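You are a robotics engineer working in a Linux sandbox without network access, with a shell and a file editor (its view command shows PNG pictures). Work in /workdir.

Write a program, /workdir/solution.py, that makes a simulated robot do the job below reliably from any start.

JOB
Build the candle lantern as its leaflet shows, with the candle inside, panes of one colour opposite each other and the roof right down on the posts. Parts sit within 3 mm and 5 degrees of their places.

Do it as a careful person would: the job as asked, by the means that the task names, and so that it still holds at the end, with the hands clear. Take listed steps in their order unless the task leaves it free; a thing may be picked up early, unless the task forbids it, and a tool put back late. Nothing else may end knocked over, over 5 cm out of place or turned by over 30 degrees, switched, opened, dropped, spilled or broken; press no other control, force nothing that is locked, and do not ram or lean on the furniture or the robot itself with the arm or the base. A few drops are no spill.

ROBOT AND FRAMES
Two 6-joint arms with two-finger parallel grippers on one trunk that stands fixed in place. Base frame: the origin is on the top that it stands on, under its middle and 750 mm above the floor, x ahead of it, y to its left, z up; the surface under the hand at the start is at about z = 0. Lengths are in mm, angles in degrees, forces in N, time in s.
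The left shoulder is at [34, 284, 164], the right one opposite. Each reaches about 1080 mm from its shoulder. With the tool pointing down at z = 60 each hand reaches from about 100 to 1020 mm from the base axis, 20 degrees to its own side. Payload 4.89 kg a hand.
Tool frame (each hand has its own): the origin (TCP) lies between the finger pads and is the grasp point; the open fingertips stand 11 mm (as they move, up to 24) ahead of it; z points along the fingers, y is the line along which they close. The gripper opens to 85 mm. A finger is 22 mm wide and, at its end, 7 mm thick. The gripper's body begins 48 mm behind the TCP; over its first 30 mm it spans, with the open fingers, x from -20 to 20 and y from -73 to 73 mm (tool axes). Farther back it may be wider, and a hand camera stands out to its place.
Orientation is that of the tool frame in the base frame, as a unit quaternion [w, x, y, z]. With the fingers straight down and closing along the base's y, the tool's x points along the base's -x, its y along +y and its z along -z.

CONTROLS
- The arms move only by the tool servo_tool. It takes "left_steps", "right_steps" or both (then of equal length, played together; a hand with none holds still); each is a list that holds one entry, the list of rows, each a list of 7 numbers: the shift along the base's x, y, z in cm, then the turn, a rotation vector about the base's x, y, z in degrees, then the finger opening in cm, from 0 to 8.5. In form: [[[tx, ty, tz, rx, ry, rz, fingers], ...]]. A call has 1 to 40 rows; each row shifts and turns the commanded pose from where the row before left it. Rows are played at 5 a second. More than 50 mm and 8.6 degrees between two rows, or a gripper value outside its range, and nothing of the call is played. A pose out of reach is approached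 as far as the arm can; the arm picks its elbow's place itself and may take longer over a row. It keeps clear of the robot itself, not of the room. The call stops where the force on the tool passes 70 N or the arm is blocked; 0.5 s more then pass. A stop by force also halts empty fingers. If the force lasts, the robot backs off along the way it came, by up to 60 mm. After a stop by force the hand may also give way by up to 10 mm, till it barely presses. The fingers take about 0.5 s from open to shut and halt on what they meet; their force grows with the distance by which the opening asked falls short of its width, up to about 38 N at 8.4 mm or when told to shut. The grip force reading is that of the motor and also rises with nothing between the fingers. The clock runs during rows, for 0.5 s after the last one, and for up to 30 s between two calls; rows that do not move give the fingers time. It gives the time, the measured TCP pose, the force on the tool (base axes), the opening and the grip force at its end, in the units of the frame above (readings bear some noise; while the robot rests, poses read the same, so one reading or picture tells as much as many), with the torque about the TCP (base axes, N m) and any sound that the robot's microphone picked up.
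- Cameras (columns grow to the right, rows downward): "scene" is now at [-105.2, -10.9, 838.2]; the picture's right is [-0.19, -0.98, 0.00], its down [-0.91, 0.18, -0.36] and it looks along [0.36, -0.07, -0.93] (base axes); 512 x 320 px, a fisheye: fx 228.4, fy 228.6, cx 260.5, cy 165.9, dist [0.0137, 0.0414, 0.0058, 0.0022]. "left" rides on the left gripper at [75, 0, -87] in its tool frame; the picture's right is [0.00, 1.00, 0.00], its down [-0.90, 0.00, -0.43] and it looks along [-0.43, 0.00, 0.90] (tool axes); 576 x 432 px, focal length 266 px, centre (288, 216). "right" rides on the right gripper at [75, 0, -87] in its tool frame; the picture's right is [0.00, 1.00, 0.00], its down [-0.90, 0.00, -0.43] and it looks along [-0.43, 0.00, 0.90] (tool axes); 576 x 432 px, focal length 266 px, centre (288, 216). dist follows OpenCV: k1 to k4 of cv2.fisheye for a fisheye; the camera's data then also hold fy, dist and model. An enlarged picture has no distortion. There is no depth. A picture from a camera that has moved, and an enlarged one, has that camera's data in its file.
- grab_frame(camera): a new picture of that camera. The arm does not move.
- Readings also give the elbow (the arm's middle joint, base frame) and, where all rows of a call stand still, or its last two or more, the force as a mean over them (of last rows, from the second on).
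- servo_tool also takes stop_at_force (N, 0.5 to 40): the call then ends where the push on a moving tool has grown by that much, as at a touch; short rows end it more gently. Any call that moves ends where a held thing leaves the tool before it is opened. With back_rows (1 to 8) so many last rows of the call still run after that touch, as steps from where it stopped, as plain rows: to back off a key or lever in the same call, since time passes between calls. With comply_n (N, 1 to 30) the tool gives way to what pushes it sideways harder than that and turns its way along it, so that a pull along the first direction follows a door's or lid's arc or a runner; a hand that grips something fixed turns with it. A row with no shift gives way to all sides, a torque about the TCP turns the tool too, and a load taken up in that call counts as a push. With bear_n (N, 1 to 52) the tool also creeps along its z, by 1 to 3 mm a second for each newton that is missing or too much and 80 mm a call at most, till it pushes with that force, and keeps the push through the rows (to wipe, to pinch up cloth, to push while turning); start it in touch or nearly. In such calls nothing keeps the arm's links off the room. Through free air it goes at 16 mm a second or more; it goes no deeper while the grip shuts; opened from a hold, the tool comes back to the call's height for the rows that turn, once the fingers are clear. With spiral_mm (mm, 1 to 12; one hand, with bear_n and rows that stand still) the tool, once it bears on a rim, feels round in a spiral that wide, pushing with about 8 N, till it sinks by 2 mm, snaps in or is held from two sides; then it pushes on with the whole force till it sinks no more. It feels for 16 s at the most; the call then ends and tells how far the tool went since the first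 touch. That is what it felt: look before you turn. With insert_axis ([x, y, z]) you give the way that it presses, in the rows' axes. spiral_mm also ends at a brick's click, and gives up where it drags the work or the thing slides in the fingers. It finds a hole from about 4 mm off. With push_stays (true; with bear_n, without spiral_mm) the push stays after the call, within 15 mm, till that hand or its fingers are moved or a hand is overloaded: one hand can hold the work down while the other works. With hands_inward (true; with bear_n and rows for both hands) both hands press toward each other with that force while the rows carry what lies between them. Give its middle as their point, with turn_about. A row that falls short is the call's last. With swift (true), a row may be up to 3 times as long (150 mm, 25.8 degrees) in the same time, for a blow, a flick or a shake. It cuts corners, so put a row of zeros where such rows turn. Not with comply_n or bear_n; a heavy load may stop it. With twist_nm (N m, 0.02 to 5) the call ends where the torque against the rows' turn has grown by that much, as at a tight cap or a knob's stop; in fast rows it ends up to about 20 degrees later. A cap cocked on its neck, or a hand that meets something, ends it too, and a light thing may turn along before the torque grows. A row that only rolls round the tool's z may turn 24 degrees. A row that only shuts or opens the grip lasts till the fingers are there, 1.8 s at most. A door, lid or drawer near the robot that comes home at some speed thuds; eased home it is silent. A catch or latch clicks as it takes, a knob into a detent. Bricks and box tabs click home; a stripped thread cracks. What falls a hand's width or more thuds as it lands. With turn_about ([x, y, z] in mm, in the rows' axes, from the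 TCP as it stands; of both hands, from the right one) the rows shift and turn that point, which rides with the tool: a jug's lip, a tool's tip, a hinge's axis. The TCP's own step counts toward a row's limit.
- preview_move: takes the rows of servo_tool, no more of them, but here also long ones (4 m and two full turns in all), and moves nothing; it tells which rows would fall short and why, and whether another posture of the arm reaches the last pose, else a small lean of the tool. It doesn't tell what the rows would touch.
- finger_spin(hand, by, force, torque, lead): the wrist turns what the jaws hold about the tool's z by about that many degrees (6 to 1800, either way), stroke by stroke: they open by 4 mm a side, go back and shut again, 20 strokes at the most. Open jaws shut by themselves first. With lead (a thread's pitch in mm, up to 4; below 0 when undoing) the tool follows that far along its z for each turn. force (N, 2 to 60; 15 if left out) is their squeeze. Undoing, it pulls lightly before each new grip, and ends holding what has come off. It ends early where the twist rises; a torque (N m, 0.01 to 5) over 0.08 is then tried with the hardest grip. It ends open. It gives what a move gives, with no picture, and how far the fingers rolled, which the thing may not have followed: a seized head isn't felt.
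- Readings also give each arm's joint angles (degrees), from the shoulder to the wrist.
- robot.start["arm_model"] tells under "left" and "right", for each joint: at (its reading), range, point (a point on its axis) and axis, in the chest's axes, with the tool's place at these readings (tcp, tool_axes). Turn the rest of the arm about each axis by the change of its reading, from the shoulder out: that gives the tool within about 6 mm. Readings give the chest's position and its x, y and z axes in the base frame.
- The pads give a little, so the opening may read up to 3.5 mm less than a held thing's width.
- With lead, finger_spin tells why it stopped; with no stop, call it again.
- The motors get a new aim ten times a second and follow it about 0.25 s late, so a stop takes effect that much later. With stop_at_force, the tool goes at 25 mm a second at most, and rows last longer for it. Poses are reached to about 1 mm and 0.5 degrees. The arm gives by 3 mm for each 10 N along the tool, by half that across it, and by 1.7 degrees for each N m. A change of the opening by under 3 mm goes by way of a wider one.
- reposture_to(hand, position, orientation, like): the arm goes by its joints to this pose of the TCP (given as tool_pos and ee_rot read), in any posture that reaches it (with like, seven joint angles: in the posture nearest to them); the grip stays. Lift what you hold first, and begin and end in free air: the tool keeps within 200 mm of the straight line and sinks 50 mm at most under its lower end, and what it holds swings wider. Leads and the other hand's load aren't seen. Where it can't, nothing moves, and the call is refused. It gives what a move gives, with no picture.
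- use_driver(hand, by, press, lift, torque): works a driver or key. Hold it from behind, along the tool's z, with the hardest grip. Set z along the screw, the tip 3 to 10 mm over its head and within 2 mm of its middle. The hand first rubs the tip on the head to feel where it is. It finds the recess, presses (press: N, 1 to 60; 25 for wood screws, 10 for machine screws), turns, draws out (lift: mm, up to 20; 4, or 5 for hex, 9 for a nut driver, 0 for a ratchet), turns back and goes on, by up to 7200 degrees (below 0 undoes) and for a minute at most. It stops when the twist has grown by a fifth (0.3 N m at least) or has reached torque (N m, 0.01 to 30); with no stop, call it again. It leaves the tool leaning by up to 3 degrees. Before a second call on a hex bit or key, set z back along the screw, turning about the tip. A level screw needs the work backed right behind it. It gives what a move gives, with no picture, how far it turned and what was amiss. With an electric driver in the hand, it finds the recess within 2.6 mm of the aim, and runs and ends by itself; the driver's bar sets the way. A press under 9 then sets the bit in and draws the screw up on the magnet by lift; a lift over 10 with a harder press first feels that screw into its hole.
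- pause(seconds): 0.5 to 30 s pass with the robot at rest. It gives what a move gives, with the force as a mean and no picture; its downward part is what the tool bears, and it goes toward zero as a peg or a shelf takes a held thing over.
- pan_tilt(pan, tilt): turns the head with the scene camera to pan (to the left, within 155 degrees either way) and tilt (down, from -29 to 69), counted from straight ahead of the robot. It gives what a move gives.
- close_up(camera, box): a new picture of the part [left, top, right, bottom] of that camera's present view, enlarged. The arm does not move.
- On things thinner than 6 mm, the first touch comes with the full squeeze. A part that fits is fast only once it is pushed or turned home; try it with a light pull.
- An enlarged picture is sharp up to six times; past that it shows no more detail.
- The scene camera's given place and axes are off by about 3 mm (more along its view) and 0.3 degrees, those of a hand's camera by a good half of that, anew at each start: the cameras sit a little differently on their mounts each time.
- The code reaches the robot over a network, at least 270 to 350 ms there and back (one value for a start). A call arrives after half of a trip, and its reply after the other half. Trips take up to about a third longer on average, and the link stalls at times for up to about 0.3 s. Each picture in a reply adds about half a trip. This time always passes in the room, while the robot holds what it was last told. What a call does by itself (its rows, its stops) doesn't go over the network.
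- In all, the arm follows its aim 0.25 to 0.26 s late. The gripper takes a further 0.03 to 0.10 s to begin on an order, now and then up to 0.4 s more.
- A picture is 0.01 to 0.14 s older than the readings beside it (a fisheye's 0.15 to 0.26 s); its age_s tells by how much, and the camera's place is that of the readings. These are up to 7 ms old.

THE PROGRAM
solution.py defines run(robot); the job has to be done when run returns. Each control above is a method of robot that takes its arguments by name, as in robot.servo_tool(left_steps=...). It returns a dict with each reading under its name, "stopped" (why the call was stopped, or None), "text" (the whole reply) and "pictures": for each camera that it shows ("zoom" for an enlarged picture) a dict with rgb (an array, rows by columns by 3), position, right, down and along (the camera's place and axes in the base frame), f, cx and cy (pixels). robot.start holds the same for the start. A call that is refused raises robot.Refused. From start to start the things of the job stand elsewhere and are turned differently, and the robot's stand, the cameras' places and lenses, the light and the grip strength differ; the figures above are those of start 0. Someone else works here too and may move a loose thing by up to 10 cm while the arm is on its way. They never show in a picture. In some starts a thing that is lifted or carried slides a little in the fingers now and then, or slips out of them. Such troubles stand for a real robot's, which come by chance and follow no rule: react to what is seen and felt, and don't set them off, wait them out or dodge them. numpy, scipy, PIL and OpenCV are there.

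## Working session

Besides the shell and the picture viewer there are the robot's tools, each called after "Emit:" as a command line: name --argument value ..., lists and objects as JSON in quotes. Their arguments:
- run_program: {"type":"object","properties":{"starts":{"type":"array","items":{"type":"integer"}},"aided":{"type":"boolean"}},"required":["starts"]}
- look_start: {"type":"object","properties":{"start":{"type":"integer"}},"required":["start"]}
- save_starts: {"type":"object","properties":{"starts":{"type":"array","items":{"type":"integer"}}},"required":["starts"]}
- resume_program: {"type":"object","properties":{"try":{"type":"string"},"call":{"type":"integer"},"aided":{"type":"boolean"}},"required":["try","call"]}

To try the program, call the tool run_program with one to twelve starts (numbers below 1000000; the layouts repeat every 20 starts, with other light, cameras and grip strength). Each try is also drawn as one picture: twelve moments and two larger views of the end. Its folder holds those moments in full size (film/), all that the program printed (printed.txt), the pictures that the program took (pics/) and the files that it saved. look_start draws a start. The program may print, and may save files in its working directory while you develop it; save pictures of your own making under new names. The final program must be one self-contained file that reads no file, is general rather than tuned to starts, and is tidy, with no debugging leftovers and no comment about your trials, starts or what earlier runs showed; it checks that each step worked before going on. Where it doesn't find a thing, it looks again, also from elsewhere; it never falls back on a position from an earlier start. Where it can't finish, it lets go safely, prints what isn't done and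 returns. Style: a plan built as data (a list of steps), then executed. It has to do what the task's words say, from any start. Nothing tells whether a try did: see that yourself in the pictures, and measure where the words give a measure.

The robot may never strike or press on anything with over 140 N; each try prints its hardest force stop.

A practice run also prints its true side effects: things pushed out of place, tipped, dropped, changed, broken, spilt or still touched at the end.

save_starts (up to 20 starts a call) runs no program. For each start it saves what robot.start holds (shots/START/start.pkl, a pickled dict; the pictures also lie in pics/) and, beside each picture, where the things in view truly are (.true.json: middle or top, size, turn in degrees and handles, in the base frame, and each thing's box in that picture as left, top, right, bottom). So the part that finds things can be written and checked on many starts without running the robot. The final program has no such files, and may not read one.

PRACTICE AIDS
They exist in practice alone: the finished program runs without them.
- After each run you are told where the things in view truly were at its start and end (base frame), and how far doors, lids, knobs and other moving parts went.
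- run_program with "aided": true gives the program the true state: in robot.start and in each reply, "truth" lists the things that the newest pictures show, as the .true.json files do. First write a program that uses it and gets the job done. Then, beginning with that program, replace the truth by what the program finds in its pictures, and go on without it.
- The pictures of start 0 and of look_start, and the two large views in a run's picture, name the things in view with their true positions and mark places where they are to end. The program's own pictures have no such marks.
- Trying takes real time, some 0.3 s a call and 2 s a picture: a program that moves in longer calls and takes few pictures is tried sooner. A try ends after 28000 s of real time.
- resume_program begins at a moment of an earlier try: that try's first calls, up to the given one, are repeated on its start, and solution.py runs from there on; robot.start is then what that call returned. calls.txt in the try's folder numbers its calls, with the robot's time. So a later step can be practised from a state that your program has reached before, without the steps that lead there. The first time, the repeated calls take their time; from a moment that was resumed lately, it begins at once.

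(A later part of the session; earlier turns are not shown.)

Emit:
run_program --starts '[1012,1013,1014,1015,1016,1017,1018,1019,1020,1021,1022,1023]'

```text
start 1012: the program ran to its end; ended at 732 s after 448 calls; force stops 0; side effects: none; picture: runs/033_start1012/film.png
truly, at the start (base frame, mm): lantern base middle [369.0, -26.0, 14.0], turned -123.0 degrees; lantern post middle [403.0, 194.0, 69.0], turned -87.0 degrees; lantern post middle [399.0, 253.0, 69.0], turned -87.0 degrees; lantern post middle [340.0, 250.0, 69.0], turned -87.0 degrees; lantern post middle [343.0, 190.0, 69.0], turned -87.0 degrees; lantern pane middle [256.0, -265.0, 56.0], turned -86.0 degrees; lantern pane middle [303.0, -261.0, 56.0], turned -86.0 degrees; lantern pane middle [399.0, -254.0, 56.0], turned -86.0 degrees; lantern pane middle [351.0, -258.0, 56.0], turned -86.0 degrees; lantern candle middle [122.0, -96.0, 28.0], turned -124.0 degrees; lantern roof middle [87.0, 136.0, 32.0], turned 121.0 degrees; lantern leaflet middle [597.0, -59.0, 133.0], turned -92.0 degrees; wick rod middle [369.0, 416.0, 71.0], turned 90.0 degrees; post block middle [371.0, 222.0, 14.0], turned -87.0 degrees; pane block middle [327.0, -259.0, 13.0], turned -86.0 degrees; wick rod middle [367.0, 472.0, 71.0], turned 90.0 degrees
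truly, at the end (base frame, mm): lantern base middle [369.0, -26.0, 14.0], turned -123.0 degrees; lantern post middle [380.0, -82.0, 69.0], turned -125.0 degrees; lantern post middle [424.0, -15.0, 69.0], turned -123.0 degrees; lantern post middle [357.0, 29.0, 69.0], turned -123.0 degrees; lantern post middle [313.0, -38.0, 69.0], turned -123.0 degrees; lantern pane middle [335.0, -5.0, 76.0], turned 57.0 degrees; lantern pane middle [347.0, -59.0, 76.0], turned -34.0 degrees; lantern pane middle [402.0, -49.0, 76.0], turned 57.0 degrees; lantern pane middle [390.0, 7.0, 76.0], turned -33.0 degrees; lantern candle middle [369.0, -26.0, 51.0], turned -122.0 degrees; lantern roof middle [369.0, -28.0, 152.0], turned 147.0 degrees; wick rod middle [369.0, 416.0, 71.0], turned 90.0 degrees; wick rod middle [313.0, 418.0, 71.0], turned 90.0 degrees; wick rod middle [367.0, 472.0, 71.0], turned 90.0 degrees; wick rod middle [311.0, 472.0, 71.0], turned 90.0 degrees; post block middle [371.0, 221.0, 14.0], turned -87.0 degrees
The lantern is built.

start 1013: the program ran to its end; ended at 670 s after 442 calls; force stops 0; side effects: none; picture: runs/033_start1013/film.png
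truly, at the start (base frame, mm): lantern base middle [418.0, -29.0, 14.0], turned 152.0 degrees; lantern post middle [458.0, 223.0, 69.0], turned -68.0 degrees; lantern post middle [435.0, 279.0, 69.0], turned -68.0 degrees; lantern post middle [379.0, 256.0, 69.0], turned -68.0 degrees; lantern post middle [402.0, 200.0, 69.0], turned -68.0 degrees; lantern pane middle [276.0, -211.0, 56.0], turned -99.0 degrees; lantern pane middle [324.0, -219.0, 56.0], turned -99.0 degrees; lantern pane middle [418.0, -234.0, 56.0], turned -99.0 degrees; lantern pane middle [371.0, -226.0, 56.0], turned -99.0 degrees; lantern candle middle [259.0, 19.0, 28.0], turned 30.0 degrees; lantern roof middle [139.0, 91.0, 32.0], turned -149.0 degrees; lantern leaflet middle [629.0, -81.0, 133.0], turned -86.0 degrees; wick rod middle [419.0, 416.0, 71.0], turned 90.0 degrees; post block middle [418.0, 240.0, 14.0], turned -68.0 degrees; wick rod middle [363.0, 418.0, 71.0], turned 90.0 degrees; wick rod middle [417.0, 472.0, 71.0], turned 90.0 degrees
truly, at the end (base frame, mm): lantern base middle [418.0, -29.0, 14.0], turned 152.0 degrees; lantern post middle [434.0, -83.0, 69.0], turned -118.0 degrees; lantern post middle [364.0, -45.0, 69.0], turned -118.0 degrees; lantern post middle [402.0, 25.0, 69.0], turned -118.0 degrees; lantern post middle [472.0, -12.0, 69.0], turned -118.0 degrees; lantern pane middle [382.0, -9.0, 76.0], turned -118.0 degrees; lantern pane middle [400.0, -64.0, 76.0], turned 152.0 degrees; lantern pane middle [453.0, -48.0, 76.0], turned -118.0 degrees; lantern pane middle [437.0, 7.0, 76.0], turned 152.0 degrees; lantern candle middle [418.0, -28.0, 51.0], turned 15.0 degrees; lantern roof middle [418.0, -29.0, 152.0], turned 152.0 degrees; wick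 rod middle [419.0, 416.0, 71.0], turned 90.0 degrees; wick rod middle [363.0, 418.0, 71.0], turned 90.0 degrees; wick rod middle [361.0, 472.0, 71.0], turned 90.0 degrees; post block middle [417.0, 239.0, 14.0], turned -67.0 degrees; pane block middle [347.0, -222.0, 13.0], turned -99.0 degrees
The lantern is built.

start 1014: the program ran to its end; ended at 672 s after 417 calls; force stops 0; side effects: none; picture: runs/033_start1014/film.png
truly, at the start (base frame, mm): lantern base middle [394.0, -44.0, 14.0], turned 171.0 degrees; lantern post middle [451.0, 122.0, 69.0], turned -93.0 degrees; lantern post middle [455.0, 182.0, 69.0], turned -93.0 degrees; lantern post middle [395.0, 185.0, 69.0], turned -93.0 degrees; lantern post middle [392.0, 125.0, 69.0], turned -93.0 degrees; lantern pane middle [236.0, -220.0, 56.0], turned -87.0 degrees; lantern pane middle [284.0, -217.0, 56.0], turned -87.0 degrees; lantern pane middle [380.0, -213.0, 56.0], turned -87.0 degrees; lantern pane middle [332.0, -215.0, 56.0], turned -87.0 degrees; lantern candle middle [283.0, -120.0, 28.0], turned 62.0 degrees; lantern roof middle [207.0, 38.0, 32.0], turned 132.0 degrees; lantern leaflet middle [612.0, -38.0, 133.0], turned -89.0 degrees; post block middle [423.0, 154.0, 14.0], turned -93.0 degrees; wick rod middle [419.0, 416.0, 71.0], turned 90.0 degrees; wick rod middle [363.0, 418.0, 71.0], turned 90.0 degrees; wick rod middle [417.0, 472.0, 71.0], turned 90.0 degrees
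truly, at the end (base frame, mm): lantern base middle [394.0, -44.0, 14.0], turned 171.0 degrees; lantern post middle [428.0, -89.0, 69.0], turned -99.0 degrees; lantern post middle [348.0, -77.0, 69.0], turned -99.0 degrees; lantern post middle [361.0, 2.0, 69.0], turned -101.0 degrees; lantern post middle [440.0, -10.0, 69.0], turned -99.0 degrees; lantern pane middle [355.0, -37.0, 76.0], turned -99.0 degrees; lantern pane middle [388.0, -83.0, 76.0], turned 171.0 degrees; lantern pane middle [433.0, -49.0, 76.0], turned -99.0 degrees; lantern pane middle [400.0, -4.0, 76.0], turned 171.0 degrees; lantern candle middle [394.0, -44.0, 51.0], turned 88.0 degrees; lantern roof middle [394.0, -43.0, 152.0], turned 81.0 degrees; wick rod middle [419.0, 416.0, 71.0], turned 90.0 degrees; wick rod middle [363.0, 418.0, 71.0], turned 90.0 degrees; wick rod middle [361.0, 472.0, 71.0], turned 90.0 degrees; post block middle [424.0, 154.0, 14.0], turned -94.0 degrees; rod block middle [390.0, 445.0, 20.0], turned -90.0 degrees
The lantern is built.

start 1015: the program ran to its end; ended at 872 s after 531 calls; force stops 0; side effects: none; picture: runs/033_start1015/film.png
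truly, at the start (base frame, mm): lantern base middle [373.0, -24.0, 14.0], turned -100.0 degrees; lantern post middle [464.0, 116.0, 69.0], turned -83.0 degrees; lantern post middle [457.0, 175.0, 69.0], turned -83.0 degrees; lantern post middle [398.0, 169.0, 69.0], turned -83.0 degrees; lantern post middle [405.0, 109.0, 69.0], turned -83.0 degrees; lantern pane middle [261.0, -257.0, 56.0], turned -88.0 degrees; lantern pane middle [309.0, -255.0, 56.0], turned -88.0 degrees; lantern pane middle [405.0, -252.0, 56.0], turned -88.0 degrees; lantern pane middle [357.0, -254.0, 56.0], turned -88.0 degrees; lantern candle middle [215.0, -26.0, 28.0], turned -67.0 degrees; lantern roof middle [189.0, 146.0, 32.0], turned 103.0 degrees; lantern leaflet middle [620.0, -23.0, 133.0], turned -87.0 degrees; post block middle [431.0, 142.0, 14.0], turned -83.0 degrees; pane block middle [333.0, -254.0, 13.0], turned -88.0 degrees; rod block middle [390.0, 445.0, 20.0], turned -90.0 degrees
truly, at the end (base frame, mm): lantern base middle [373.0, -24.0, 14.0], turned -100.0 degrees; lantern post middle [405.0, -70.0, 69.0], turned -101.0 degrees; lantern post middle [326.0, -56.0, 69.0], turned -100.0 degrees; lantern post middle [340.0, 23.0, 69.0], turned -100.0 degrees; lantern post middle [419.0, 8.0, 69.0], turned -100.0 degrees; lantern pane middle [334.0, -16.0, 76.0], turned -100.0 degrees; lantern pane middle [365.0, -63.0, 76.0], turned 169.0 degrees; lantern pane middle [412.0, -31.0, 76.0], turned 80.0 degrees; lantern candle middle [373.0, -23.0, 51.0], turned -71.0 degrees; lantern roof middle [373.0, -24.0, 152.0], turned 79.0 degrees; wick rod middle [419.0, 416.0, 71.0], turned 90.0 degrees; wick rod middle [363.0, 418.0, 71.0], turned 90.0 degrees; wick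 rod middle [361.0, 472.0, 71.0], turned 90.0 degrees; pane block middle [333.0, -254.0, 13.0], turned -88.0 degrees; post block middle [430.0, 142.0, 14.0], turned -83.0 degrees; rod block middle [390.0, 445.0, 20.0], turned -90.0 degrees
blue pane 1 between the posts: the pane slid in the fingers
blue pane 2 between the posts: the pane slid in the fingers
The lantern is built.

start 1016: the program ran to its end; ended at 714 s after 448 calls; force stops 0; side effects: none; picture: runs/033_start1016/film.png
truly, at the start (base frame, mm): lantern base middle [401.0, -282.0, 14.0], turned 144.0 degrees; lantern post middle [451.0, -111.0, 69.0], turned -93.0 degrees; lantern post middle [454.0, -51.0, 69.0], turned -93.0 degrees; lantern post middle [394.0, -48.0, 69.0], turned -93.0 degrees; lantern post middle [391.0, -108.0, 69.0], turned -93.0 degrees; lantern pane middle [269.0, -553.0, 56.0], turned -66.0 degrees; lantern pane middle [313.0, -534.0, 56.0], turned -66.0 degrees; lantern pane middle [401.0, -495.0, 56.0], turned -66.0 degrees; lantern pane middle [357.0, -515.0, 56.0], turned -66.0 degrees; lantern candle middle [223.0, -273.0, 28.0], turned 58.0 degrees; lantern roof middle [93.0, -236.0, 32.0], turned 100.0 degrees; wick rod middle [419.0, 116.0, 71.0], turned 90.0 degrees; pane block middle [335.0, -524.0, 13.0], turned -66.0 degrees; lantern leaflet middle [619.0, -227.0, 133.0], turned -88.0 degrees; wick rod middle [363.0, 118.0, 71.0], turned 90.0 degrees; wick rod middle [417.0, 172.0, 71.0], turned 90.0 degrees
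truly, at the end (base frame, mm): lantern base middle [401.0, -282.0, 14.0], turned 144.0 degrees; lantern post middle [392.0, -226.0, 69.0], turned -126.0 degrees; lantern post middle [345.0, -291.0, 69.0], turned -126.0 degrees; lantern post middle [410.0, -338.0, 69.0], turned -126.0 degrees; lantern pane middle [368.0, -259.0, 76.0], turned 54.0 degrees; lantern roof middle [401.0, -281.0, 152.0], turned -36.0 degrees; wick rod middle [417.0, 172.0, 71.0], turned 90.0 degrees; wick rod middle [361.0, 172.0, 71.0], turned 90.0 degrees; wick rod middle [419.0, 116.0, 71.0], turned 90.0 degrees; wick rod middle [363.0, 118.0, 71.0], turned 90.0 degrees; lantern leaflet middle [619.0, -227.0, 133.0], turned -88.0 degrees; taper rack leaflet middle [639.0, 370.0, 133.0], turned -90.0 degrees; rack base middle [390.0, 370.0, 59.0], turned -90.0 degrees; rod block middle [390.0, 145.0, 20.0], turned -90.0 degrees; post block middle [423.0, -80.0, 14.0], turned -93.0 degrees; pouring trough middle [270.0, 370.0, 10.0], turned -90.0 degrees
The lantern is built.

start 1017: the program ran to its end; ended at 749 s after 462 calls; force stops 0; side effects: none; picture: runs/033_start1017/film.png
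truly, at the start (base frame, mm): lantern base middle [426.0, -249.0, 14.0], turned -86.0 degrees; lantern post middle [444.0, -57.0, 69.0], turned -69.0 degrees; lantern post middle [423.0, -1.0, 69.0], turned -69.0 degrees; lantern post middle [366.0, -22.0, 69.0], turned -69.0 degrees; lantern post middle [387.0, -78.0, 69.0], turned -69.0 degrees; lantern pane middle [283.0, -437.0, 56.0], turned -108.0 degrees; lantern pane middle [374.0, -466.0, 56.0], turned -108.0 degrees; lantern pane middle [329.0, -452.0, 56.0], turned -108.0 degrees; lantern candle middle [264.0, -285.0, 28.0], turned -141.0 degrees; lantern roof middle [109.0, -153.0, 32.0], turned -57.0 degrees; post block middle [405.0, -39.0, 14.0], turned -69.0 degrees; lantern leaflet middle [631.0, -220.0, 133.0], turned -92.0 degrees; wick rod middle [419.0, 216.0, 71.0], turned 90.0 degrees; pane block middle [306.0, -444.0, 13.0], turned -108.0 degrees; wick rod middle [363.0, 218.0, 71.0], turned 90.0 degrees; wick rod middle [417.0, 272.0, 71.0], turned 90.0 degrees
truly, at the end (base frame, mm): lantern base middle [426.0, -249.0, 14.0], turned -86.0 degrees; lantern post middle [384.0, -212.0, 69.0], turned -85.0 degrees; lantern post middle [390.0, -291.0, 69.0], turned -86.0 degrees; lantern post middle [463.0, -206.0, 69.0], turned -86.0 degrees; lantern post middle [470.0, -286.0, 69.0], turned -86.0 degrees; lantern pane middle [387.0, -252.0, 76.0], turned 94.0 degrees; lantern candle middle [427.0, -249.0, 51.0], turned -143.0 degrees; lantern roof middle [427.0, -248.0, 152.0], turned -85.0 degrees; wick rod middle [417.0, 272.0, 71.0], turned 90.0 degrees; wick rod middle [419.0, 216.0, 71.0], turned 90.0 degrees; wick rod middle [361.0, 272.0, 71.0], turned 90.0 degrees; wick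 rod middle [363.0, 218.0, 71.0], turned 90.0 degrees; lantern leaflet middle [631.0, -220.0, 133.0], turned -92.0 degrees; rod block middle [390.0, 245.0, 20.0], turned -90.0 degrees; taper rack leaflet middle [639.0, 470.0, 133.0], turned -90.0 degrees; rack base middle [390.0, 470.0, 59.0], turned -90.0 degrees
candle into the round recess: the candle has moved
The lantern is built.

start 1018: the program ran to its end; ended at 758 s after 473 calls; force stops 0; side effects: none; picture: runs/033_start1018/film.png
truly, at the start (base frame, mm): lantern base middle [370.0, 15.0, 14.0], turned -39.0 degrees; lantern post middle [462.0, 157.0, 69.0], turned -98.0 degrees; lantern post middle [470.0, 216.0, 69.0], turned -98.0 degrees; lantern post middle [410.0, 224.0, 69.0], turned -98.0 degrees; lantern post middle [402.0, 165.0, 69.0], turned -98.0 degrees; lantern pane middle [260.0, -264.0, 56.0], turned -74.0 degrees; lantern pane middle [306.0, -250.0, 56.0], turned -74.0 degrees; lantern pane middle [399.0, -223.0, 56.0], turned -74.0 degrees; lantern pane middle [353.0, -236.0, 56.0], turned -74.0 degrees; lantern candle middle [349.0, -121.0, 28.0], turned -49.0 degrees; lantern roof middle [144.0, 96.0, 32.0], turned 20.0 degrees; lantern leaflet middle [635.0, 55.0, 133.0], turned -91.0 degrees; post block middle [436.0, 191.0, 14.0], turned -98.0 degrees; wick rod middle [419.0, 416.0, 71.0], turned 90.0 degrees; rod block middle [390.0, 445.0, 20.0], turned -90.0 degrees; pane block middle [329.0, -243.0, 13.0], turned -74.0 degrees
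truly, at the end (base frame, mm): lantern base middle [370.0, 15.0, 14.0], turned -39.0 degrees; lantern post middle [376.0, -41.0, 69.0], turned -129.0 degrees; lantern post middle [426.0, 21.0, 69.0], turned -129.0 degrees; lantern post middle [364.0, 72.0, 69.0], turned -129.0 degrees; lantern post middle [313.0, 9.0, 69.0], turned -128.0 degrees; lantern pane middle [338.0, 40.0, 76.0], turned 52.0 degrees; lantern pane middle [344.0, -16.0, 76.0], turned -39.0 degrees; lantern pane middle [401.0, -11.0, 76.0], turned 51.0 degrees; lantern pane middle [395.0, 47.0, 76.0], turned -39.0 degrees; lantern candle middle [369.0, 16.0, 51.0], turned -35.0 degrees; lantern roof middle [371.0, 16.0, 152.0], turned 51.0 degrees; wick rod middle [419.0, 416.0, 71.0], turned 90.0 degrees; wick rod middle [362.0, 418.0, 71.0], turned 90.0 degrees; wick rod middle [361.0, 472.0, 71.0], turned 90.0 degrees; post block middle [436.0, 191.0, 14.0], turned -98.0 degrees; pane block middle [329.0, -243.0, 13.0], turned -74.0 degrees
candle into the round recess: the candle has moved
The lantern is built.

start 1019: the program ran to its end; ended at 1374 s after 831 calls; force stops 0; side effects: none; picture: runs/033_start1019/film.png
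truly, at the start (base frame, mm): lantern base middle [406.0, -39.0, 14.0], turned -124.0 degrees; lantern post middle [421.0, 199.0, 69.0], turned -114.0 degrees; lantern post middle [446.0, 254.0, 69.0], turned -114.0 degrees; lantern post middle [391.0, 279.0, 69.0], turned -114.0 degrees; lantern post middle [366.0, 224.0, 69.0], turned -114.0 degrees; lantern pane middle [246.0, -250.0, 56.0], turned -69.0 degrees; lantern pane middle [291.0, -233.0, 56.0], turned -69.0 degrees; lantern pane middle [381.0, -199.0, 56.0], turned -69.0 degrees; lantern pane middle [336.0, -216.0, 56.0], turned -69.0 degrees; lantern candle middle [275.0, -37.0, 28.0], turned 75.0 degrees; lantern roof middle [184.0, 164.0, 32.0], turned 76.0 degrees; lantern leaflet middle [629.0, 107.0, 133.0], turned -89.0 degrees; wick rod middle [419.0, 416.0, 71.0], turned 90.0 degrees; wick rod middle [417.0, 472.0, 71.0], turned 90.0 degrees; pane block middle [314.0, -225.0, 13.0], turned -69.0 degrees; wick rod middle [363.0, 418.0, 71.0], turned 90.0 degrees
truly, at the end (base frame, mm): lantern base middle [406.0, -39.0, 14.0], turned -124.0 degrees; lantern post middle [417.0, -94.0, 69.0], turned -124.0 degrees; lantern post middle [462.0, -28.0, 69.0], turned -124.0 degrees; lantern post middle [395.0, 17.0, 69.0], turned -124.0 degrees; lantern post middle [351.0, -50.0, 69.0], turned -124.0 degrees; lantern pane middle [372.0, -17.0, 76.0], turned 56.0 degrees; lantern pane middle [384.0, -72.0, 76.0], turned -34.0 degrees; lantern pane middle [439.0, -62.0, 76.0], turned 56.0 degrees; lantern pane middle [428.0, -5.0, 76.0], turned -34.0 degrees; lantern roof middle [407.0, -39.0, 152.0], turned 56.0 degrees; wick rod middle [419.0, 416.0, 71.0], turned 90.0 degrees; wick rod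 middle [363.0, 418.0, 71.0], turned 90.0 degrees; wick rod middle [361.0, 472.0, 71.0], turned 90.0 degrees; post block middle [406.0, 239.0, 14.0], turned -114.0 degrees; lantern leaflet middle [629.0, 107.0, 133.0], turned -89.0 degrees; pane block middle [313.0, -225.0, 13.0], turned -69.0 degrees
roof down on the posts: the roof does not go into its seat
roof down on the posts: the roof does not go into its seat
roof down on the posts: the roof has left the fingers
roof down on the posts: the base is not where it was
roof down on the posts: the base is not where it was
roof down on the posts: the base is not where it was
Giving up, as it failed 6 times. Not done: roof down on the posts

start 1020: the program ran to its end; ended at 726 s after 457 calls; force stops 0; side effects: none; picture: runs/033_start1020/film.png
truly, at the start (base frame, mm): lantern base middle [313.0, -35.0, 14.0], turned 158.0 degrees; lantern post middle [357.0, 99.0, 69.0], turned -91.0 degrees; lantern post middle [358.0, 159.0, 69.0], turned -91.0 degrees; lantern post middle [298.0, 159.0, 69.0], turned -91.0 degrees; lantern post middle [297.0, 99.0, 69.0], turned -91.0 degrees; lantern pane middle [225.0, -298.0, 56.0], turned -82.0 degrees; lantern pane middle [320.0, -286.0, 56.0], turned -82.0 degrees; lantern pane middle [272.0, -292.0, 56.0], turned -82.0 degrees; lantern candle middle [188.0, -136.0, 28.0], turned -6.0 degrees; lantern roof middle [154.0, 138.0, 32.0], turned 171.0 degrees; lantern leaflet middle [595.0, -34.0, 133.0], turned -89.0 degrees; post block middle [328.0, 129.0, 14.0], turned -91.0 degrees; rod block middle [340.0, 395.0, 20.0], turned -90.0 degrees; taper rack leaflet middle [588.0, 620.0, 133.0], turned -90.0 degrees
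truly, at the end (base frame, mm): lantern base middle [314.0, -35.0, 14.0], turned 158.0 degrees; lantern post middle [336.0, -87.0, 69.0], turned -112.0 degrees; lantern post middle [261.0, -57.0, 69.0], turned -111.0 degrees; lantern post middle [291.0, 17.0, 69.0], turned -113.0 degrees; lantern post middle [366.0, -13.0, 69.0], turned -112.0 degrees; lantern pane middle [276.0, -20.0, 76.0], turned 68.0 degrees; lantern pane middle [299.0, -72.0, 76.0], turned 158.0 degrees; lantern pane middle [351.0, -50.0, 76.0], turned 68.0 degrees; lantern candle middle [314.0, -36.0, 51.0], turned -21.0 degrees; lantern roof middle [314.0, -35.0, 152.0], turned 68.0 degrees; wick rod middle [369.0, 366.0, 71.0], turned 90.0 degrees; wick rod middle [367.0, 422.0, 71.0], turned 90.0 degrees; wick rod middle [313.0, 368.0, 71.0], turned 90.0 degrees; wick rod middle [311.0, 422.0, 71.0], turned 90.0 degrees; rod block middle [340.0, 395.0, 20.0], turned -90.0 degrees; lantern leaflet middle [595.0, -34.0, 133.0], turned -89.0 degrees
The lantern is built.

start 1021: the program ran to its end; ended at 778 s after 520 calls; force stops 0; side effects: none; picture: runs/033_start1021/film.png
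truly, at the start (base frame, mm): lantern base middle [224.0, -156.0, 14.0], turned 69.0 degrees; lantern post middle [409.0, 89.0, 69.0], turned -99.0 degrees; lantern post middle [418.0, 148.0, 69.0], turned -99.0 degrees; lantern post middle [359.0, 157.0, 69.0], turned -99.0 degrees; lantern post middle [349.0, 98.0, 69.0], turned -99.0 degrees; lantern pane middle [325.0, -327.0, 56.0], turned -67.0 degrees; lantern pane middle [280.0, -345.0, 56.0], turned -67.0 degrees; lantern candle middle [22.0, -205.0, 28.0], turned -174.0 degrees; lantern roof middle [244.0, 40.0, 32.0], turned -174.0 degrees; lantern leaflet middle [509.0, -206.0, 133.0], turned -81.0 degrees; pane block middle [258.0, -354.0, 13.0], turned -67.0 degrees; post block middle [384.0, 123.0, 14.0], turned -99.0 degrees
truly, at the end (base frame, mm): lantern base middle [224.0, -156.0, 14.0], turned 69.0 degrees; lantern post middle [172.0, -179.0, 69.0], turned 160.0 degrees; lantern post middle [247.0, -207.0, 69.0], turned -111.0 degrees; lantern post middle [201.0, -104.0, 69.0], turned -112.0 degrees; lantern post middle [276.0, -133.0, 69.0], turned -111.0 degrees; lantern pane middle [187.0, -141.0, 76.0], turned -111.0 degrees; lantern candle middle [224.0, -156.0, 51.0], turned 171.0 degrees; lantern roof middle [225.0, -155.0, 152.0], turned 159.0 degrees; wick rod middle [319.0, 316.0, 71.0], turned 90.0 degrees; lantern leaflet middle [509.0, -206.0, 133.0], turned -81.0 degrees; wick rod middle [317.0, 372.0, 71.0], turned 90.0 degrees; wick rod middle [263.0, 318.0, 71.0], turned 90.0 degrees; wick rod middle [261.0, 372.0, 71.0], turned 90.0 degrees; rod block middle [290.0, 345.0, 20.0], turned -90.0 degrees; pane block middle [291.0, -345.0, 13.0], turned -68.0 degrees;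 post block middle [383.0, 123.0, 14.0], turned -99.0 degrees
amber pane 1 between the posts: no arm had room for it
The lantern is built.

start 1022: the program ran to its end; ended at 720 s after 444 calls; force stops 0; side effects: none; picture: runs/033_start1022/film.png
truly, at the start (base frame, mm): lantern base middle [387.0, -57.0, 14.0], turned 111.0 degrees; lantern post middle [402.0, 104.0, 69.0], turned -80.0 degrees; lantern post middle [392.0, 163.0, 69.0], turned -80.0 degrees; lantern post middle [333.0, 153.0, 69.0], turned -80.0 degrees; lantern post middle [343.0, 94.0, 69.0], turned -80.0 degrees; lantern pane middle [310.0, -305.0, 56.0], turned -116.0 degrees; lantern pane middle [353.0, -326.0, 56.0], turned -116.0 degrees; lantern pane middle [440.0, -367.0, 56.0], turned -116.0 degrees; lantern pane middle [397.0, -347.0, 56.0], turned -116.0 degrees; lantern candle middle [200.0, -170.0, 28.0], turned 65.0 degrees; lantern roof middle [174.0, 33.0, 32.0], turned 38.0 degrees; wick rod middle [419.0, 316.0, 71.0], turned 90.0 degrees; lantern leaflet middle [610.0, -52.0, 133.0], turned -88.0 degrees; wick rod middle [363.0, 318.0, 71.0], turned 90.0 degrees; wick rod middle [417.0, 372.0, 71.0], turned 90.0 degrees; post block middle [367.0, 128.0, 14.0], turned -80.0 degrees
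truly, at the end (base frame, mm): lantern base middle [387.0, -57.0, 14.0], turned 111.0 degrees; lantern post middle [439.0, -81.0, 69.0], turned -69.0 degrees; lantern post middle [336.0, -34.0, 69.0], turned -69.0 degrees; lantern post middle [364.0, -109.0, 69.0], turned -69.0 degrees; lantern post middle [411.0, -6.0, 69.0], turned -69.0 degrees; lantern pane middle [402.0, -95.0, 76.0], turned -159.0 degrees; lantern pane middle [349.0, -71.0, 76.0], turned 110.0 degrees; lantern candle middle [387.0, -56.0, 51.0], turned 58.0 degrees; lantern roof middle [387.0, -57.0, 152.0], turned 20.0 degrees; wick rod middle [419.0, 316.0, 71.0], turned 90.0 degrees; wick rod middle [417.0, 372.0, 71.0], turned 90.0 degrees; wick rod middle [363.0, 318.0, 71.0], turned 90.0 degrees; wick rod middle [361.0, 372.0, 71.0], turned 90.0 degrees; rod block middle [390.0, 345.0, 20.0], turned -90.0 degrees; pane block middle [375.0, -336.0, 13.0], turned -116.0 degrees; lantern leaflet middle [610.0, -52.0, 133.0], turned -88.0 degrees
The lantern is built.

start 1023: the program ran to its end; ended at 789 s after 471 calls; force stops 0; side effects: none; picture: runs/033_start1023/film.png
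truly, at the start (base frame, mm): lantern base middle [170.0, 19.0, 14.0], turned 77.0 degrees; lantern post middle [348.0, 179.0, 69.0], turned -85.0 degrees; lantern post middle [343.0, 239.0, 69.0], turned -85.0 degrees; lantern post middle [283.0, 234.0, 69.0], turned -85.0 degrees; lantern post middle [288.0, 174.0, 69.0], turned -85.0 degrees; lantern pane middle [171.0, -254.0, 56.0], turned -69.0 degrees; lantern pane middle [216.0, -236.0, 56.0], turned -69.0 degrees; lantern pane middle [305.0, -202.0, 56.0], turned -69.0 degrees; lantern pane middle [261.0, -219.0, 56.0], turned -69.0 degrees; lantern candle middle [51.0, -165.0, 28.0], turned 172.0 degrees; lantern roof middle [174.0, 211.0, 32.0], turned 80.0 degrees; lantern leaflet middle [463.0, -86.0, 133.0], turned -91.0 degrees; post block middle [315.0, 206.0, 14.0], turned -85.0 degrees; wick rod middle [267.0, 472.0, 71.0], turned 90.0 degrees; wick rod middle [213.0, 418.0, 71.0], turned 90.0 degrees; pane block middle [238.0, -228.0, 13.0], turned -69.0 degrees
truly, at the end (base frame, mm): lantern base middle [170.0, 19.0, 14.0], turned 77.0 degrees; lantern post middle [140.0, 67.0, 69.0], turned -103.0 degrees; lantern post middle [218.0, 49.0, 69.0], turned -103.0 degrees; lantern post middle [121.0, -10.0, 69.0], turned -103.0 degrees; lantern post middle [199.0, -29.0, 69.0], turned -103.0 degrees; lantern pane middle [208.0, 10.0, 76.0], turned -104.0 degrees; lantern pane middle [159.0, -20.0, 76.0], turned -14.0 degrees; lantern pane middle [131.0, 28.0, 76.0], turned 77.0 degrees; lantern pane middle [178.0, 58.0, 76.0], turned -14.0 degrees; lantern candle middle [169.0, 20.0, 51.0], turned -136.0 degrees; lantern roof middle [168.0, 18.0, 152.0], turned -13.0 degrees; lantern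 leaflet middle [463.0, -86.0, 133.0], turned -91.0 degrees; wick rod middle [269.0, 416.0, 71.0], turned 90.0 degrees; wick rod middle [267.0, 472.0, 71.0], turned 90.0 degrees; wick rod middle [213.0, 418.0, 71.0], turned 90.0 degrees; post block middle [316.0, 206.0, 14.0], turned -85.0 degrees
roof down on the posts: the left arm stopped short: stopped in row 6 (left hand): the held thing left the tool; the commanded pose is now the measured one
The lantern is built.
```

```bash
cd /workdir; md5sum solution.py; wc -l src/*.py; cat runs/033_start1019/printed.txt; ls runs/033_start1019/ runs/033_start1019/film; ls runs/033_start1019/pics | wc -l
```

```text
358afdac209d75fce2cdb5b4e39ff0f7  solution.py
   98 src/a_geom.py
  124 src/b_kit.py
  191 src/c_edges.py
  144 src/d_arm.py
  248 src/e_room.py
  122 src/f_chart.py
  149 src/g_eyes.py
  269 src/h_work.py
   29 src/i_plan.py
 1374 total
roof down on the posts: the roof does not go into its seat
roof down on the posts: the roof does not go into its seat
roof down on the posts: the roof has left the fingers
roof down on the posts: the base is not where it was
roof down on the posts: the base is not where it was
roof down on the posts: the base is not where it was
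Giving up, as it failed 6 times. Not done: roof down on the posts
runs/033_start1019/:
calls.txt
film
film.png
pics
printed.txt
solution.py

runs/033_start1019/film:
00_0s.png
01_48s.png
02_91s.png
03_149s.png
04_210s.png
05_332s.png
06_460s.png
07_668s.png
08_781s.png
09_963s.png
10_1126s.png
11_1374s.png
280
```

```bash
cd /workdir; cat src/h_work.py src/i_plan.py
```

```text
# ---------------------------------------------------------------- taking and placing

LOOK_HEIGHT = 185           # of the tool, to look at a part before going down to it
CLEAR_HEIGHT = 360          # of the tool, to be above all that stands on the table
FIRST_LIFT = 25             # after which a part is looked at in the fingers
# Where a part does not go into its seat it is tried so far aside: along and across the fingers' pads.
PROBES = [(0, 0), (1.5, 0), (-1.5, 0), (0, 1.5), (0, -1.5), (3, 0), (-3, 0)]
LONG_SLIDE = 10             # a part that has slid so far in the fingers is taken anew
DRAW = 38                   # by so much a holder may be drawn away from an arm's foot
ATTEMPTS = 6


class Jam(Trouble):
    """A part does not go into its seat."""


def carry_height(hold):
    """Of the tool, so that the part's foot is clear of the posts and of all else on the table."""
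    return CLUTTER_HEIGHT + 16 + hold.p[2]


def holds_on(kind):
    """Poses of the tool on a part of this kind, each with its cost."""
    return [(hand_pose(Z * (kind.grip_height + rise + abs(lean) * (0.2 if kind is ROOF else 0)), 0, lean),
             abs(lean) * (1 if lean > 0 else 1.5) + rise)
            for lean, rise in itertools.product(range(-32, kind.most_lean + 1, 8), kind.rises)]


def legs_to(arm, part, holder, seats, hold, cost=0):
    """Legs down to the part in each of these seats, from each side; their notes are seat and hold."""
    legs, height = [], carry_height(hold)
    hand, loaded = hand_balls(part.kind.opening), Room.hand_with(part.kind, hold.inverse())
    for seat, yaw in itertools.product(seats, range(0, 360, part.kind.symmetry)):
        place = seat * upright(0, 0, 0, yaw)
        pose = Thing(part.kind, place, holder).pose * hold
        _, reach, _, twist, _, _ = arm.stance(pose)
        if abs(hand_angles(pose)[0]) < 125:
            poses = [pose.at_height(height), pose.at_height(LOOK_HEIGHT), pose.shifted(40 * Z), pose.shifted(-2 * Z)]
            strain = 0.05 * abs(hand_angles(pose)[0]) + 0.03 * abs(twist) + 0.05 * abs(reach - 420)
            legs.append(Leg(arm, poses, hand, cost + strain, 2, part, (place, hold),
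                            (pose.shifted(FIRST_LIFT * Z), height, loaded)))
    return legs


def gripped(arm, kind):
    return max(kind.width - 3.5, 1.2) < arm.width < kind.width + 2.5


class Builder:
    """Carries out the steps of the plan."""

    def __init__(self, robot):
        self.robot, self.room = robot, Room(robot)
        self.eyes, self.base = Eyes(self.room), self.room.base
        self.built = []
        self.homes = {}             # where a holder stood before it was drawn out
        self.origin = None          # holder and seat that the part in hand came from

    @contextmanager
    def reported(self, what):
        """Trouble ends the block and is printed."""
        try:
            yield
        except (Trouble, self.robot.Refused) as trouble:
            print(f"{what}: {trouble}")

    def carry_out(self, step):
        for attempt in range(ATTEMPTS):
            with self.reported(step.text):
                if attempt or not self.built:
                    self.take_stock()
                return self.transfer(step)
        raise Trouble(f"it failed {ATTEMPTS} times")

    def take_stock(self):
        """Takes the hands up and finds where everything is."""
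        for arm in self.room.arms:
            self.back_off(arm)
        needed = [part.on or part for part in self.room.kit if part.kind.width and part not in self.built]
        self.eyes.survey(lambda thing: thing is self.base or thing in needed)
        for arm in self.room.arms:
            if not arm.calibrated and not self.room.held(arm):
                self.eyes.calibrate(arm)

    def back_off(self, arm):
        """Takes the hand up, clear of the table's things, and notes if it has lost its part."""
        part = self.room.held(arm)
        least = carry_height(part.place.inverse()) if part else LOOK_HEIGHT
        self.room.rise(arm, CLEAR_HEIGHT, least)
        if part and not gripped(arm, part.kind):
            part.on = part.place = None
        if not self.room.held(arm):
            arm.opening = WIDE_OPEN

    def transfer(self, step):
        """Brings a part into its seat: the one in hand, else the one that is hardest to reach."""
        room = self.room
        seats = [seat for seat in step.seats if all(length(seat.p - part.place.p) > 1 for part in self.built)]
        parts = [part for part in room.kit if (part.kind, part.colour) == (step.kind, step.colour)
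                 and part not in self.built]
        part = min(parts, key=lambda one: 0 if one.on in (self.base, *room.arms) else length(room.nearest_foot(one)))
        legs = room.arrange(self.options(part, seats))
        if not legs:
            self.draw_out(part)
            raise Trouble("no arm had room for it")
        arm = legs[0].arm
        if part.on is not arm:
            self.take(arm, part, *legs[0].note)
            self.lift(arm, part)
        try:
            self.put(arm, part, self.base, legs[-1].note[0])
        except Jam:
            arm.calibrated = False
            self.put(arm, part, *self.origin)
            raise
        self.check(arm, part)
        self.built.append(part)

    def takes(self, part):
        """For each arm and hold, the legs to the part where it stands."""
        for arm, (hold, cost) in itertools.product(self.room.arms, holds_on(part.kind)):
            if arm.calibrated:
                yield arm, hold, legs_to(arm, part, part.on, [part.place], hold, cost)

    def options(self, part, seats):
        """Legs to take the part, unless it is in hand, and to put it into one of the seats."""
        if isinstance(part.on, Arm):
            return [[leg] for leg in legs_to(part.on, part, self.base, seats, part.place.inverse())]
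        return [pair for arm, hold, legs in self.takes(part)
                for pair in itertools.product(legs, legs_to(arm, part, self.base, seats, hold))]

    def draw_out(self, part):
        """Slides the part's block or rack a little away from the arm's foot, with another part as a handle."""
        room, holder = self.room, part.on
        if holder in (None, self.base, *room.arms):
            return
        stroke = DRAW - length(holder.place.p - self.homes.setdefault(holder, holder.place.p))
        outline = holder.pose(border(*holder.kind.size[:2], 10) + rectangle(*holder.kind.size[:2], 10))
        others = [thing for thing in room.things if holder not in (thing, thing.on)]
        shifts = [turn(Z * angle) @ unit(room.nearest_foot(part)) * stroke for angle in (0, 25, -25, 50, -50)]
        shifts = [shift for shift in shifts if all(other.distance(outline + shift).min() > 4 for other in others)]
        if stroke < 6 or not shifts:
            return
        handles = [thing for thing in room.things if thing.on is holder and thing is not part]
        for leg in room.arrange([[leg] for one in handles for *_, legs in self.takes(one) for leg in legs]) or []:
            self.take(leg.arm, leg.part, *leg.note)
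            start = leg.arm.pose.p
            try:
                leg.arm.move(leg.arm.aim.shifted(shifts[0]), step=3, touch=22)
            finally:
                holder.place = holder.place.shifted((leg.arm.pose.p - start) * [1, 1, 0])
                self.release(leg.arm, leg.part, *self.origin)

    @staticmethod
    def lower(arm, goal):
        """Goes down through what should be free air, feeling for anything in the way."""
        if not arm.move(goal, step=5, touch=8):
            raise Trouble(f"the {arm.name} hand met something on its way down")
        arm.settle(goal)

    def take(self, arm, part, place, hold):
        kind, holder = part.kind, part.on or part
        part.place, arm.opening = place, WIDE_OPEN
        self.room.travel(arm, (part.pose * hold).at_height(LOOK_HEIGHT))
        self.eyes.track(self.eyes.look(arm, holder), holder)
        arm.opening = kind.opening
        for rise in (45, 0):
            self.lower(arm, (part.pose * hold).shifted(rise * Z))
            self.eyes.confirm(self.eyes.look(arm, holder), holder)
        arm.set_fingers(0)
        if not gripped(arm, kind):
            arm.set_fingers(kind.opening)
            part.on = part.place = None
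            raise Trouble(f"the fingers missed the {kind.name}")
        grip = part.pose.inverse() * arm.pose       # the fingers centre the part and square it up
        self.origin = part.on, part.place
        part.on, part.place = arm, hand_pose(grip.p * [1, 0, 1], 0, hand_angles(grip)[1]).inverse()
        part.taken = part.place.p[2]

    def lift(self, arm, part):
        """Eases the part off its seat and makes sure that it has come along."""
        arm.move(arm.aim.shifted(FIRST_LIFT * Z), step=10, rest=2)
        self.inspect(arm, part)
        if part.slide > LONG_SLIDE:
            self.set_down(arm, part, *self.origin)
            raise Trouble(f"the {part.kind.name} slid in the fingers")

    def inspect(self, arm, part, *in_sight, sideways=False):
        """Measures where the held part is in the fingers, and where the things in sight are."""
        if not gripped(arm, part.kind):
            raise Trouble(f"the {part.kind.name} has left the fingers")
        view = self.eyes.look(arm, part, *in_sight)
        (self.eyes.follow_shift if sideways else self.eyes.follow_slide)(view, part)
        for thing in in_sight:
            self.eyes.track(view, thing)

    def put(self, arm, part, holder, seat):
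        kind = part.kind
        depth = holder and holder.kind.depth or kind.depth
        in_sight = [holder] if holder and kind is not ROOF else []

        def goal():
            return Thing(kind, seat, holder).pose * part.place.inverse()

        height = carry_height(part.place.inverse())
        self.room.rise(arm, height)
        self.room.travel(arm, self.room.above(arm, goal().shifted(FIRST_LIFT * Z), height))
        self.inspect(arm, part, *in_sight)
        for probe in PROBES:
            self.lower(arm, goal().shifted((depth + 15) * Z))
            self.inspect(arm, part, *in_sight, sideways=any(probe))
            short = self.insert(arm, part, goal().shifted(turn(Z * hand_angles(goal())[0]) @ [*probe, 0]), depth)
            if short < min(0.7 * depth, 25):
                return self.release(arm, part, holder, seat)
            if depth + 1 < short < depth + 10:      # it bears on the seat's rim, so it has slid
                part.place = part.place.shifted((short - depth) * Z)
            arm.move(arm.aim.shifted(12 * Z), step=6)
        raise Jam(f"the {kind.name} does not go into its seat")

    @staticmethod
    def insert(arm, part, goal, depth):
        """Lowers the held part until it bears, and tells how far short of the goal that is."""
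        if arm.move(goal.shifted((depth + 4) * Z), step=2, touch=6):
            arm.settle(arm.aim)
            stages = [(depth - 7, 1.5, 8 if part.kind is PANE else 14), (5, 5, 12), (-10 - part.slide, 1.5, 10)]
            if all(arm.move(goal.shifted(rise * Z), step=step, touch=force)
                   for rise, step, force in stages if rise < arm.aim.p[2] - goal.p[2]):
                raise Trouble(f"the {part.kind.name} found nothing to bear on")
        return arm.pose.p[2] - goal.p[2]

    def set_down(self, arm, part, holder=None, seat=None):
        """Lowers the part straight down until it bears, and lets go."""
        arm.move(arm.aim.shifted(-(part.pose.p[2] + 4) * Z), step=2.5, touch=6)
        self.release(arm, part, holder, seat)

    @staticmethod
    def release(arm, part, holder, seat):
        arm.set_fingers(part.kind.opening)
        part.on, part.place = holder, seat
        arm.move(arm.aim.shifted(50 * Z), step=15)
        arm.opening = WIDE_OPEN
        arm.move(arm.aim.at_height(max(LOOK_HEIGHT + 15, arm.aim.p[2] + 25)), rest=3)

    def check(self, arm, part):
        """Looks from above the lantern whether the part sits in its place."""
        self.room.go_if_clear(arm, arm.aim.shifted((self.base.pose.p - part.pose.p) * [1, 1, 0]))
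        view = self.eyes.look(arm, self.base)
        if part.kind is not ROOF:
            self.eyes.track(view, self.base)
        found = fit(view, self.room.things, part, [2, 2, 8, 0, 0, 0])
        if found.support < 0.45:
            raise Trouble(f"the {part.kind.name} is not seen in its place")
        if found.pose.p[2] - part.pose.p[2] > max(4, part.kind.depth / 3):
            raise Trouble(f"the {part.kind.name} is not right down")

    def withdraw(self):
        """Puts back what is still in hand, or else sets it down, and takes the hands clear."""
        def put_back(arm, part):
            self.put(arm, part, *self.origin)

        for arm, way in itertools.product(self.room.arms, (put_back, self.set_down)):
            with self.reported(f"Clearing the {arm.name} hand"):
                self.back_off(arm)
                if self.room.held(arm):
                    way(arm, self.room.held(arm))
        with self.reported("Parking the arms"):
            self.room.spread(*RESTS[0], 0)



# ---------------------------------------------------------------- the plan

@dataclass
class Step:
    text: str
    kind: Kind
    seats: list             # in the base's axes; any free one will do
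    colour: str = ""


PLAN = [Step("candle into the round recess", CANDLE, [RECESS]),
        *(Step(f"post {n} into a corner socket", POST, BASE_SOCKETS) for n in (1, 2, 3, 4)),
        *(Step(f"amber pane {n} between the posts", PANE, GROOVES[0::2], "amber") for n in (1, 2)),
        *(Step(f"blue pane {n} between the posts", PANE, GROOVES[1::2], "blue") for n in (1, 2)),
        Step("roof down on the posts", ROOF, [POST_TOPS])]


def run(robot):
    builder, steps = Builder(robot), list(PLAN)
    try:
        while steps:
            builder.carry_out(steps[0])
            steps.pop(0)
        print("The lantern is built.")
    except Trouble as trouble:
        print(f"Giving up, as {trouble}. Not done: " + "; ".join(step.text for step in steps))
    builder.withdraw()
```

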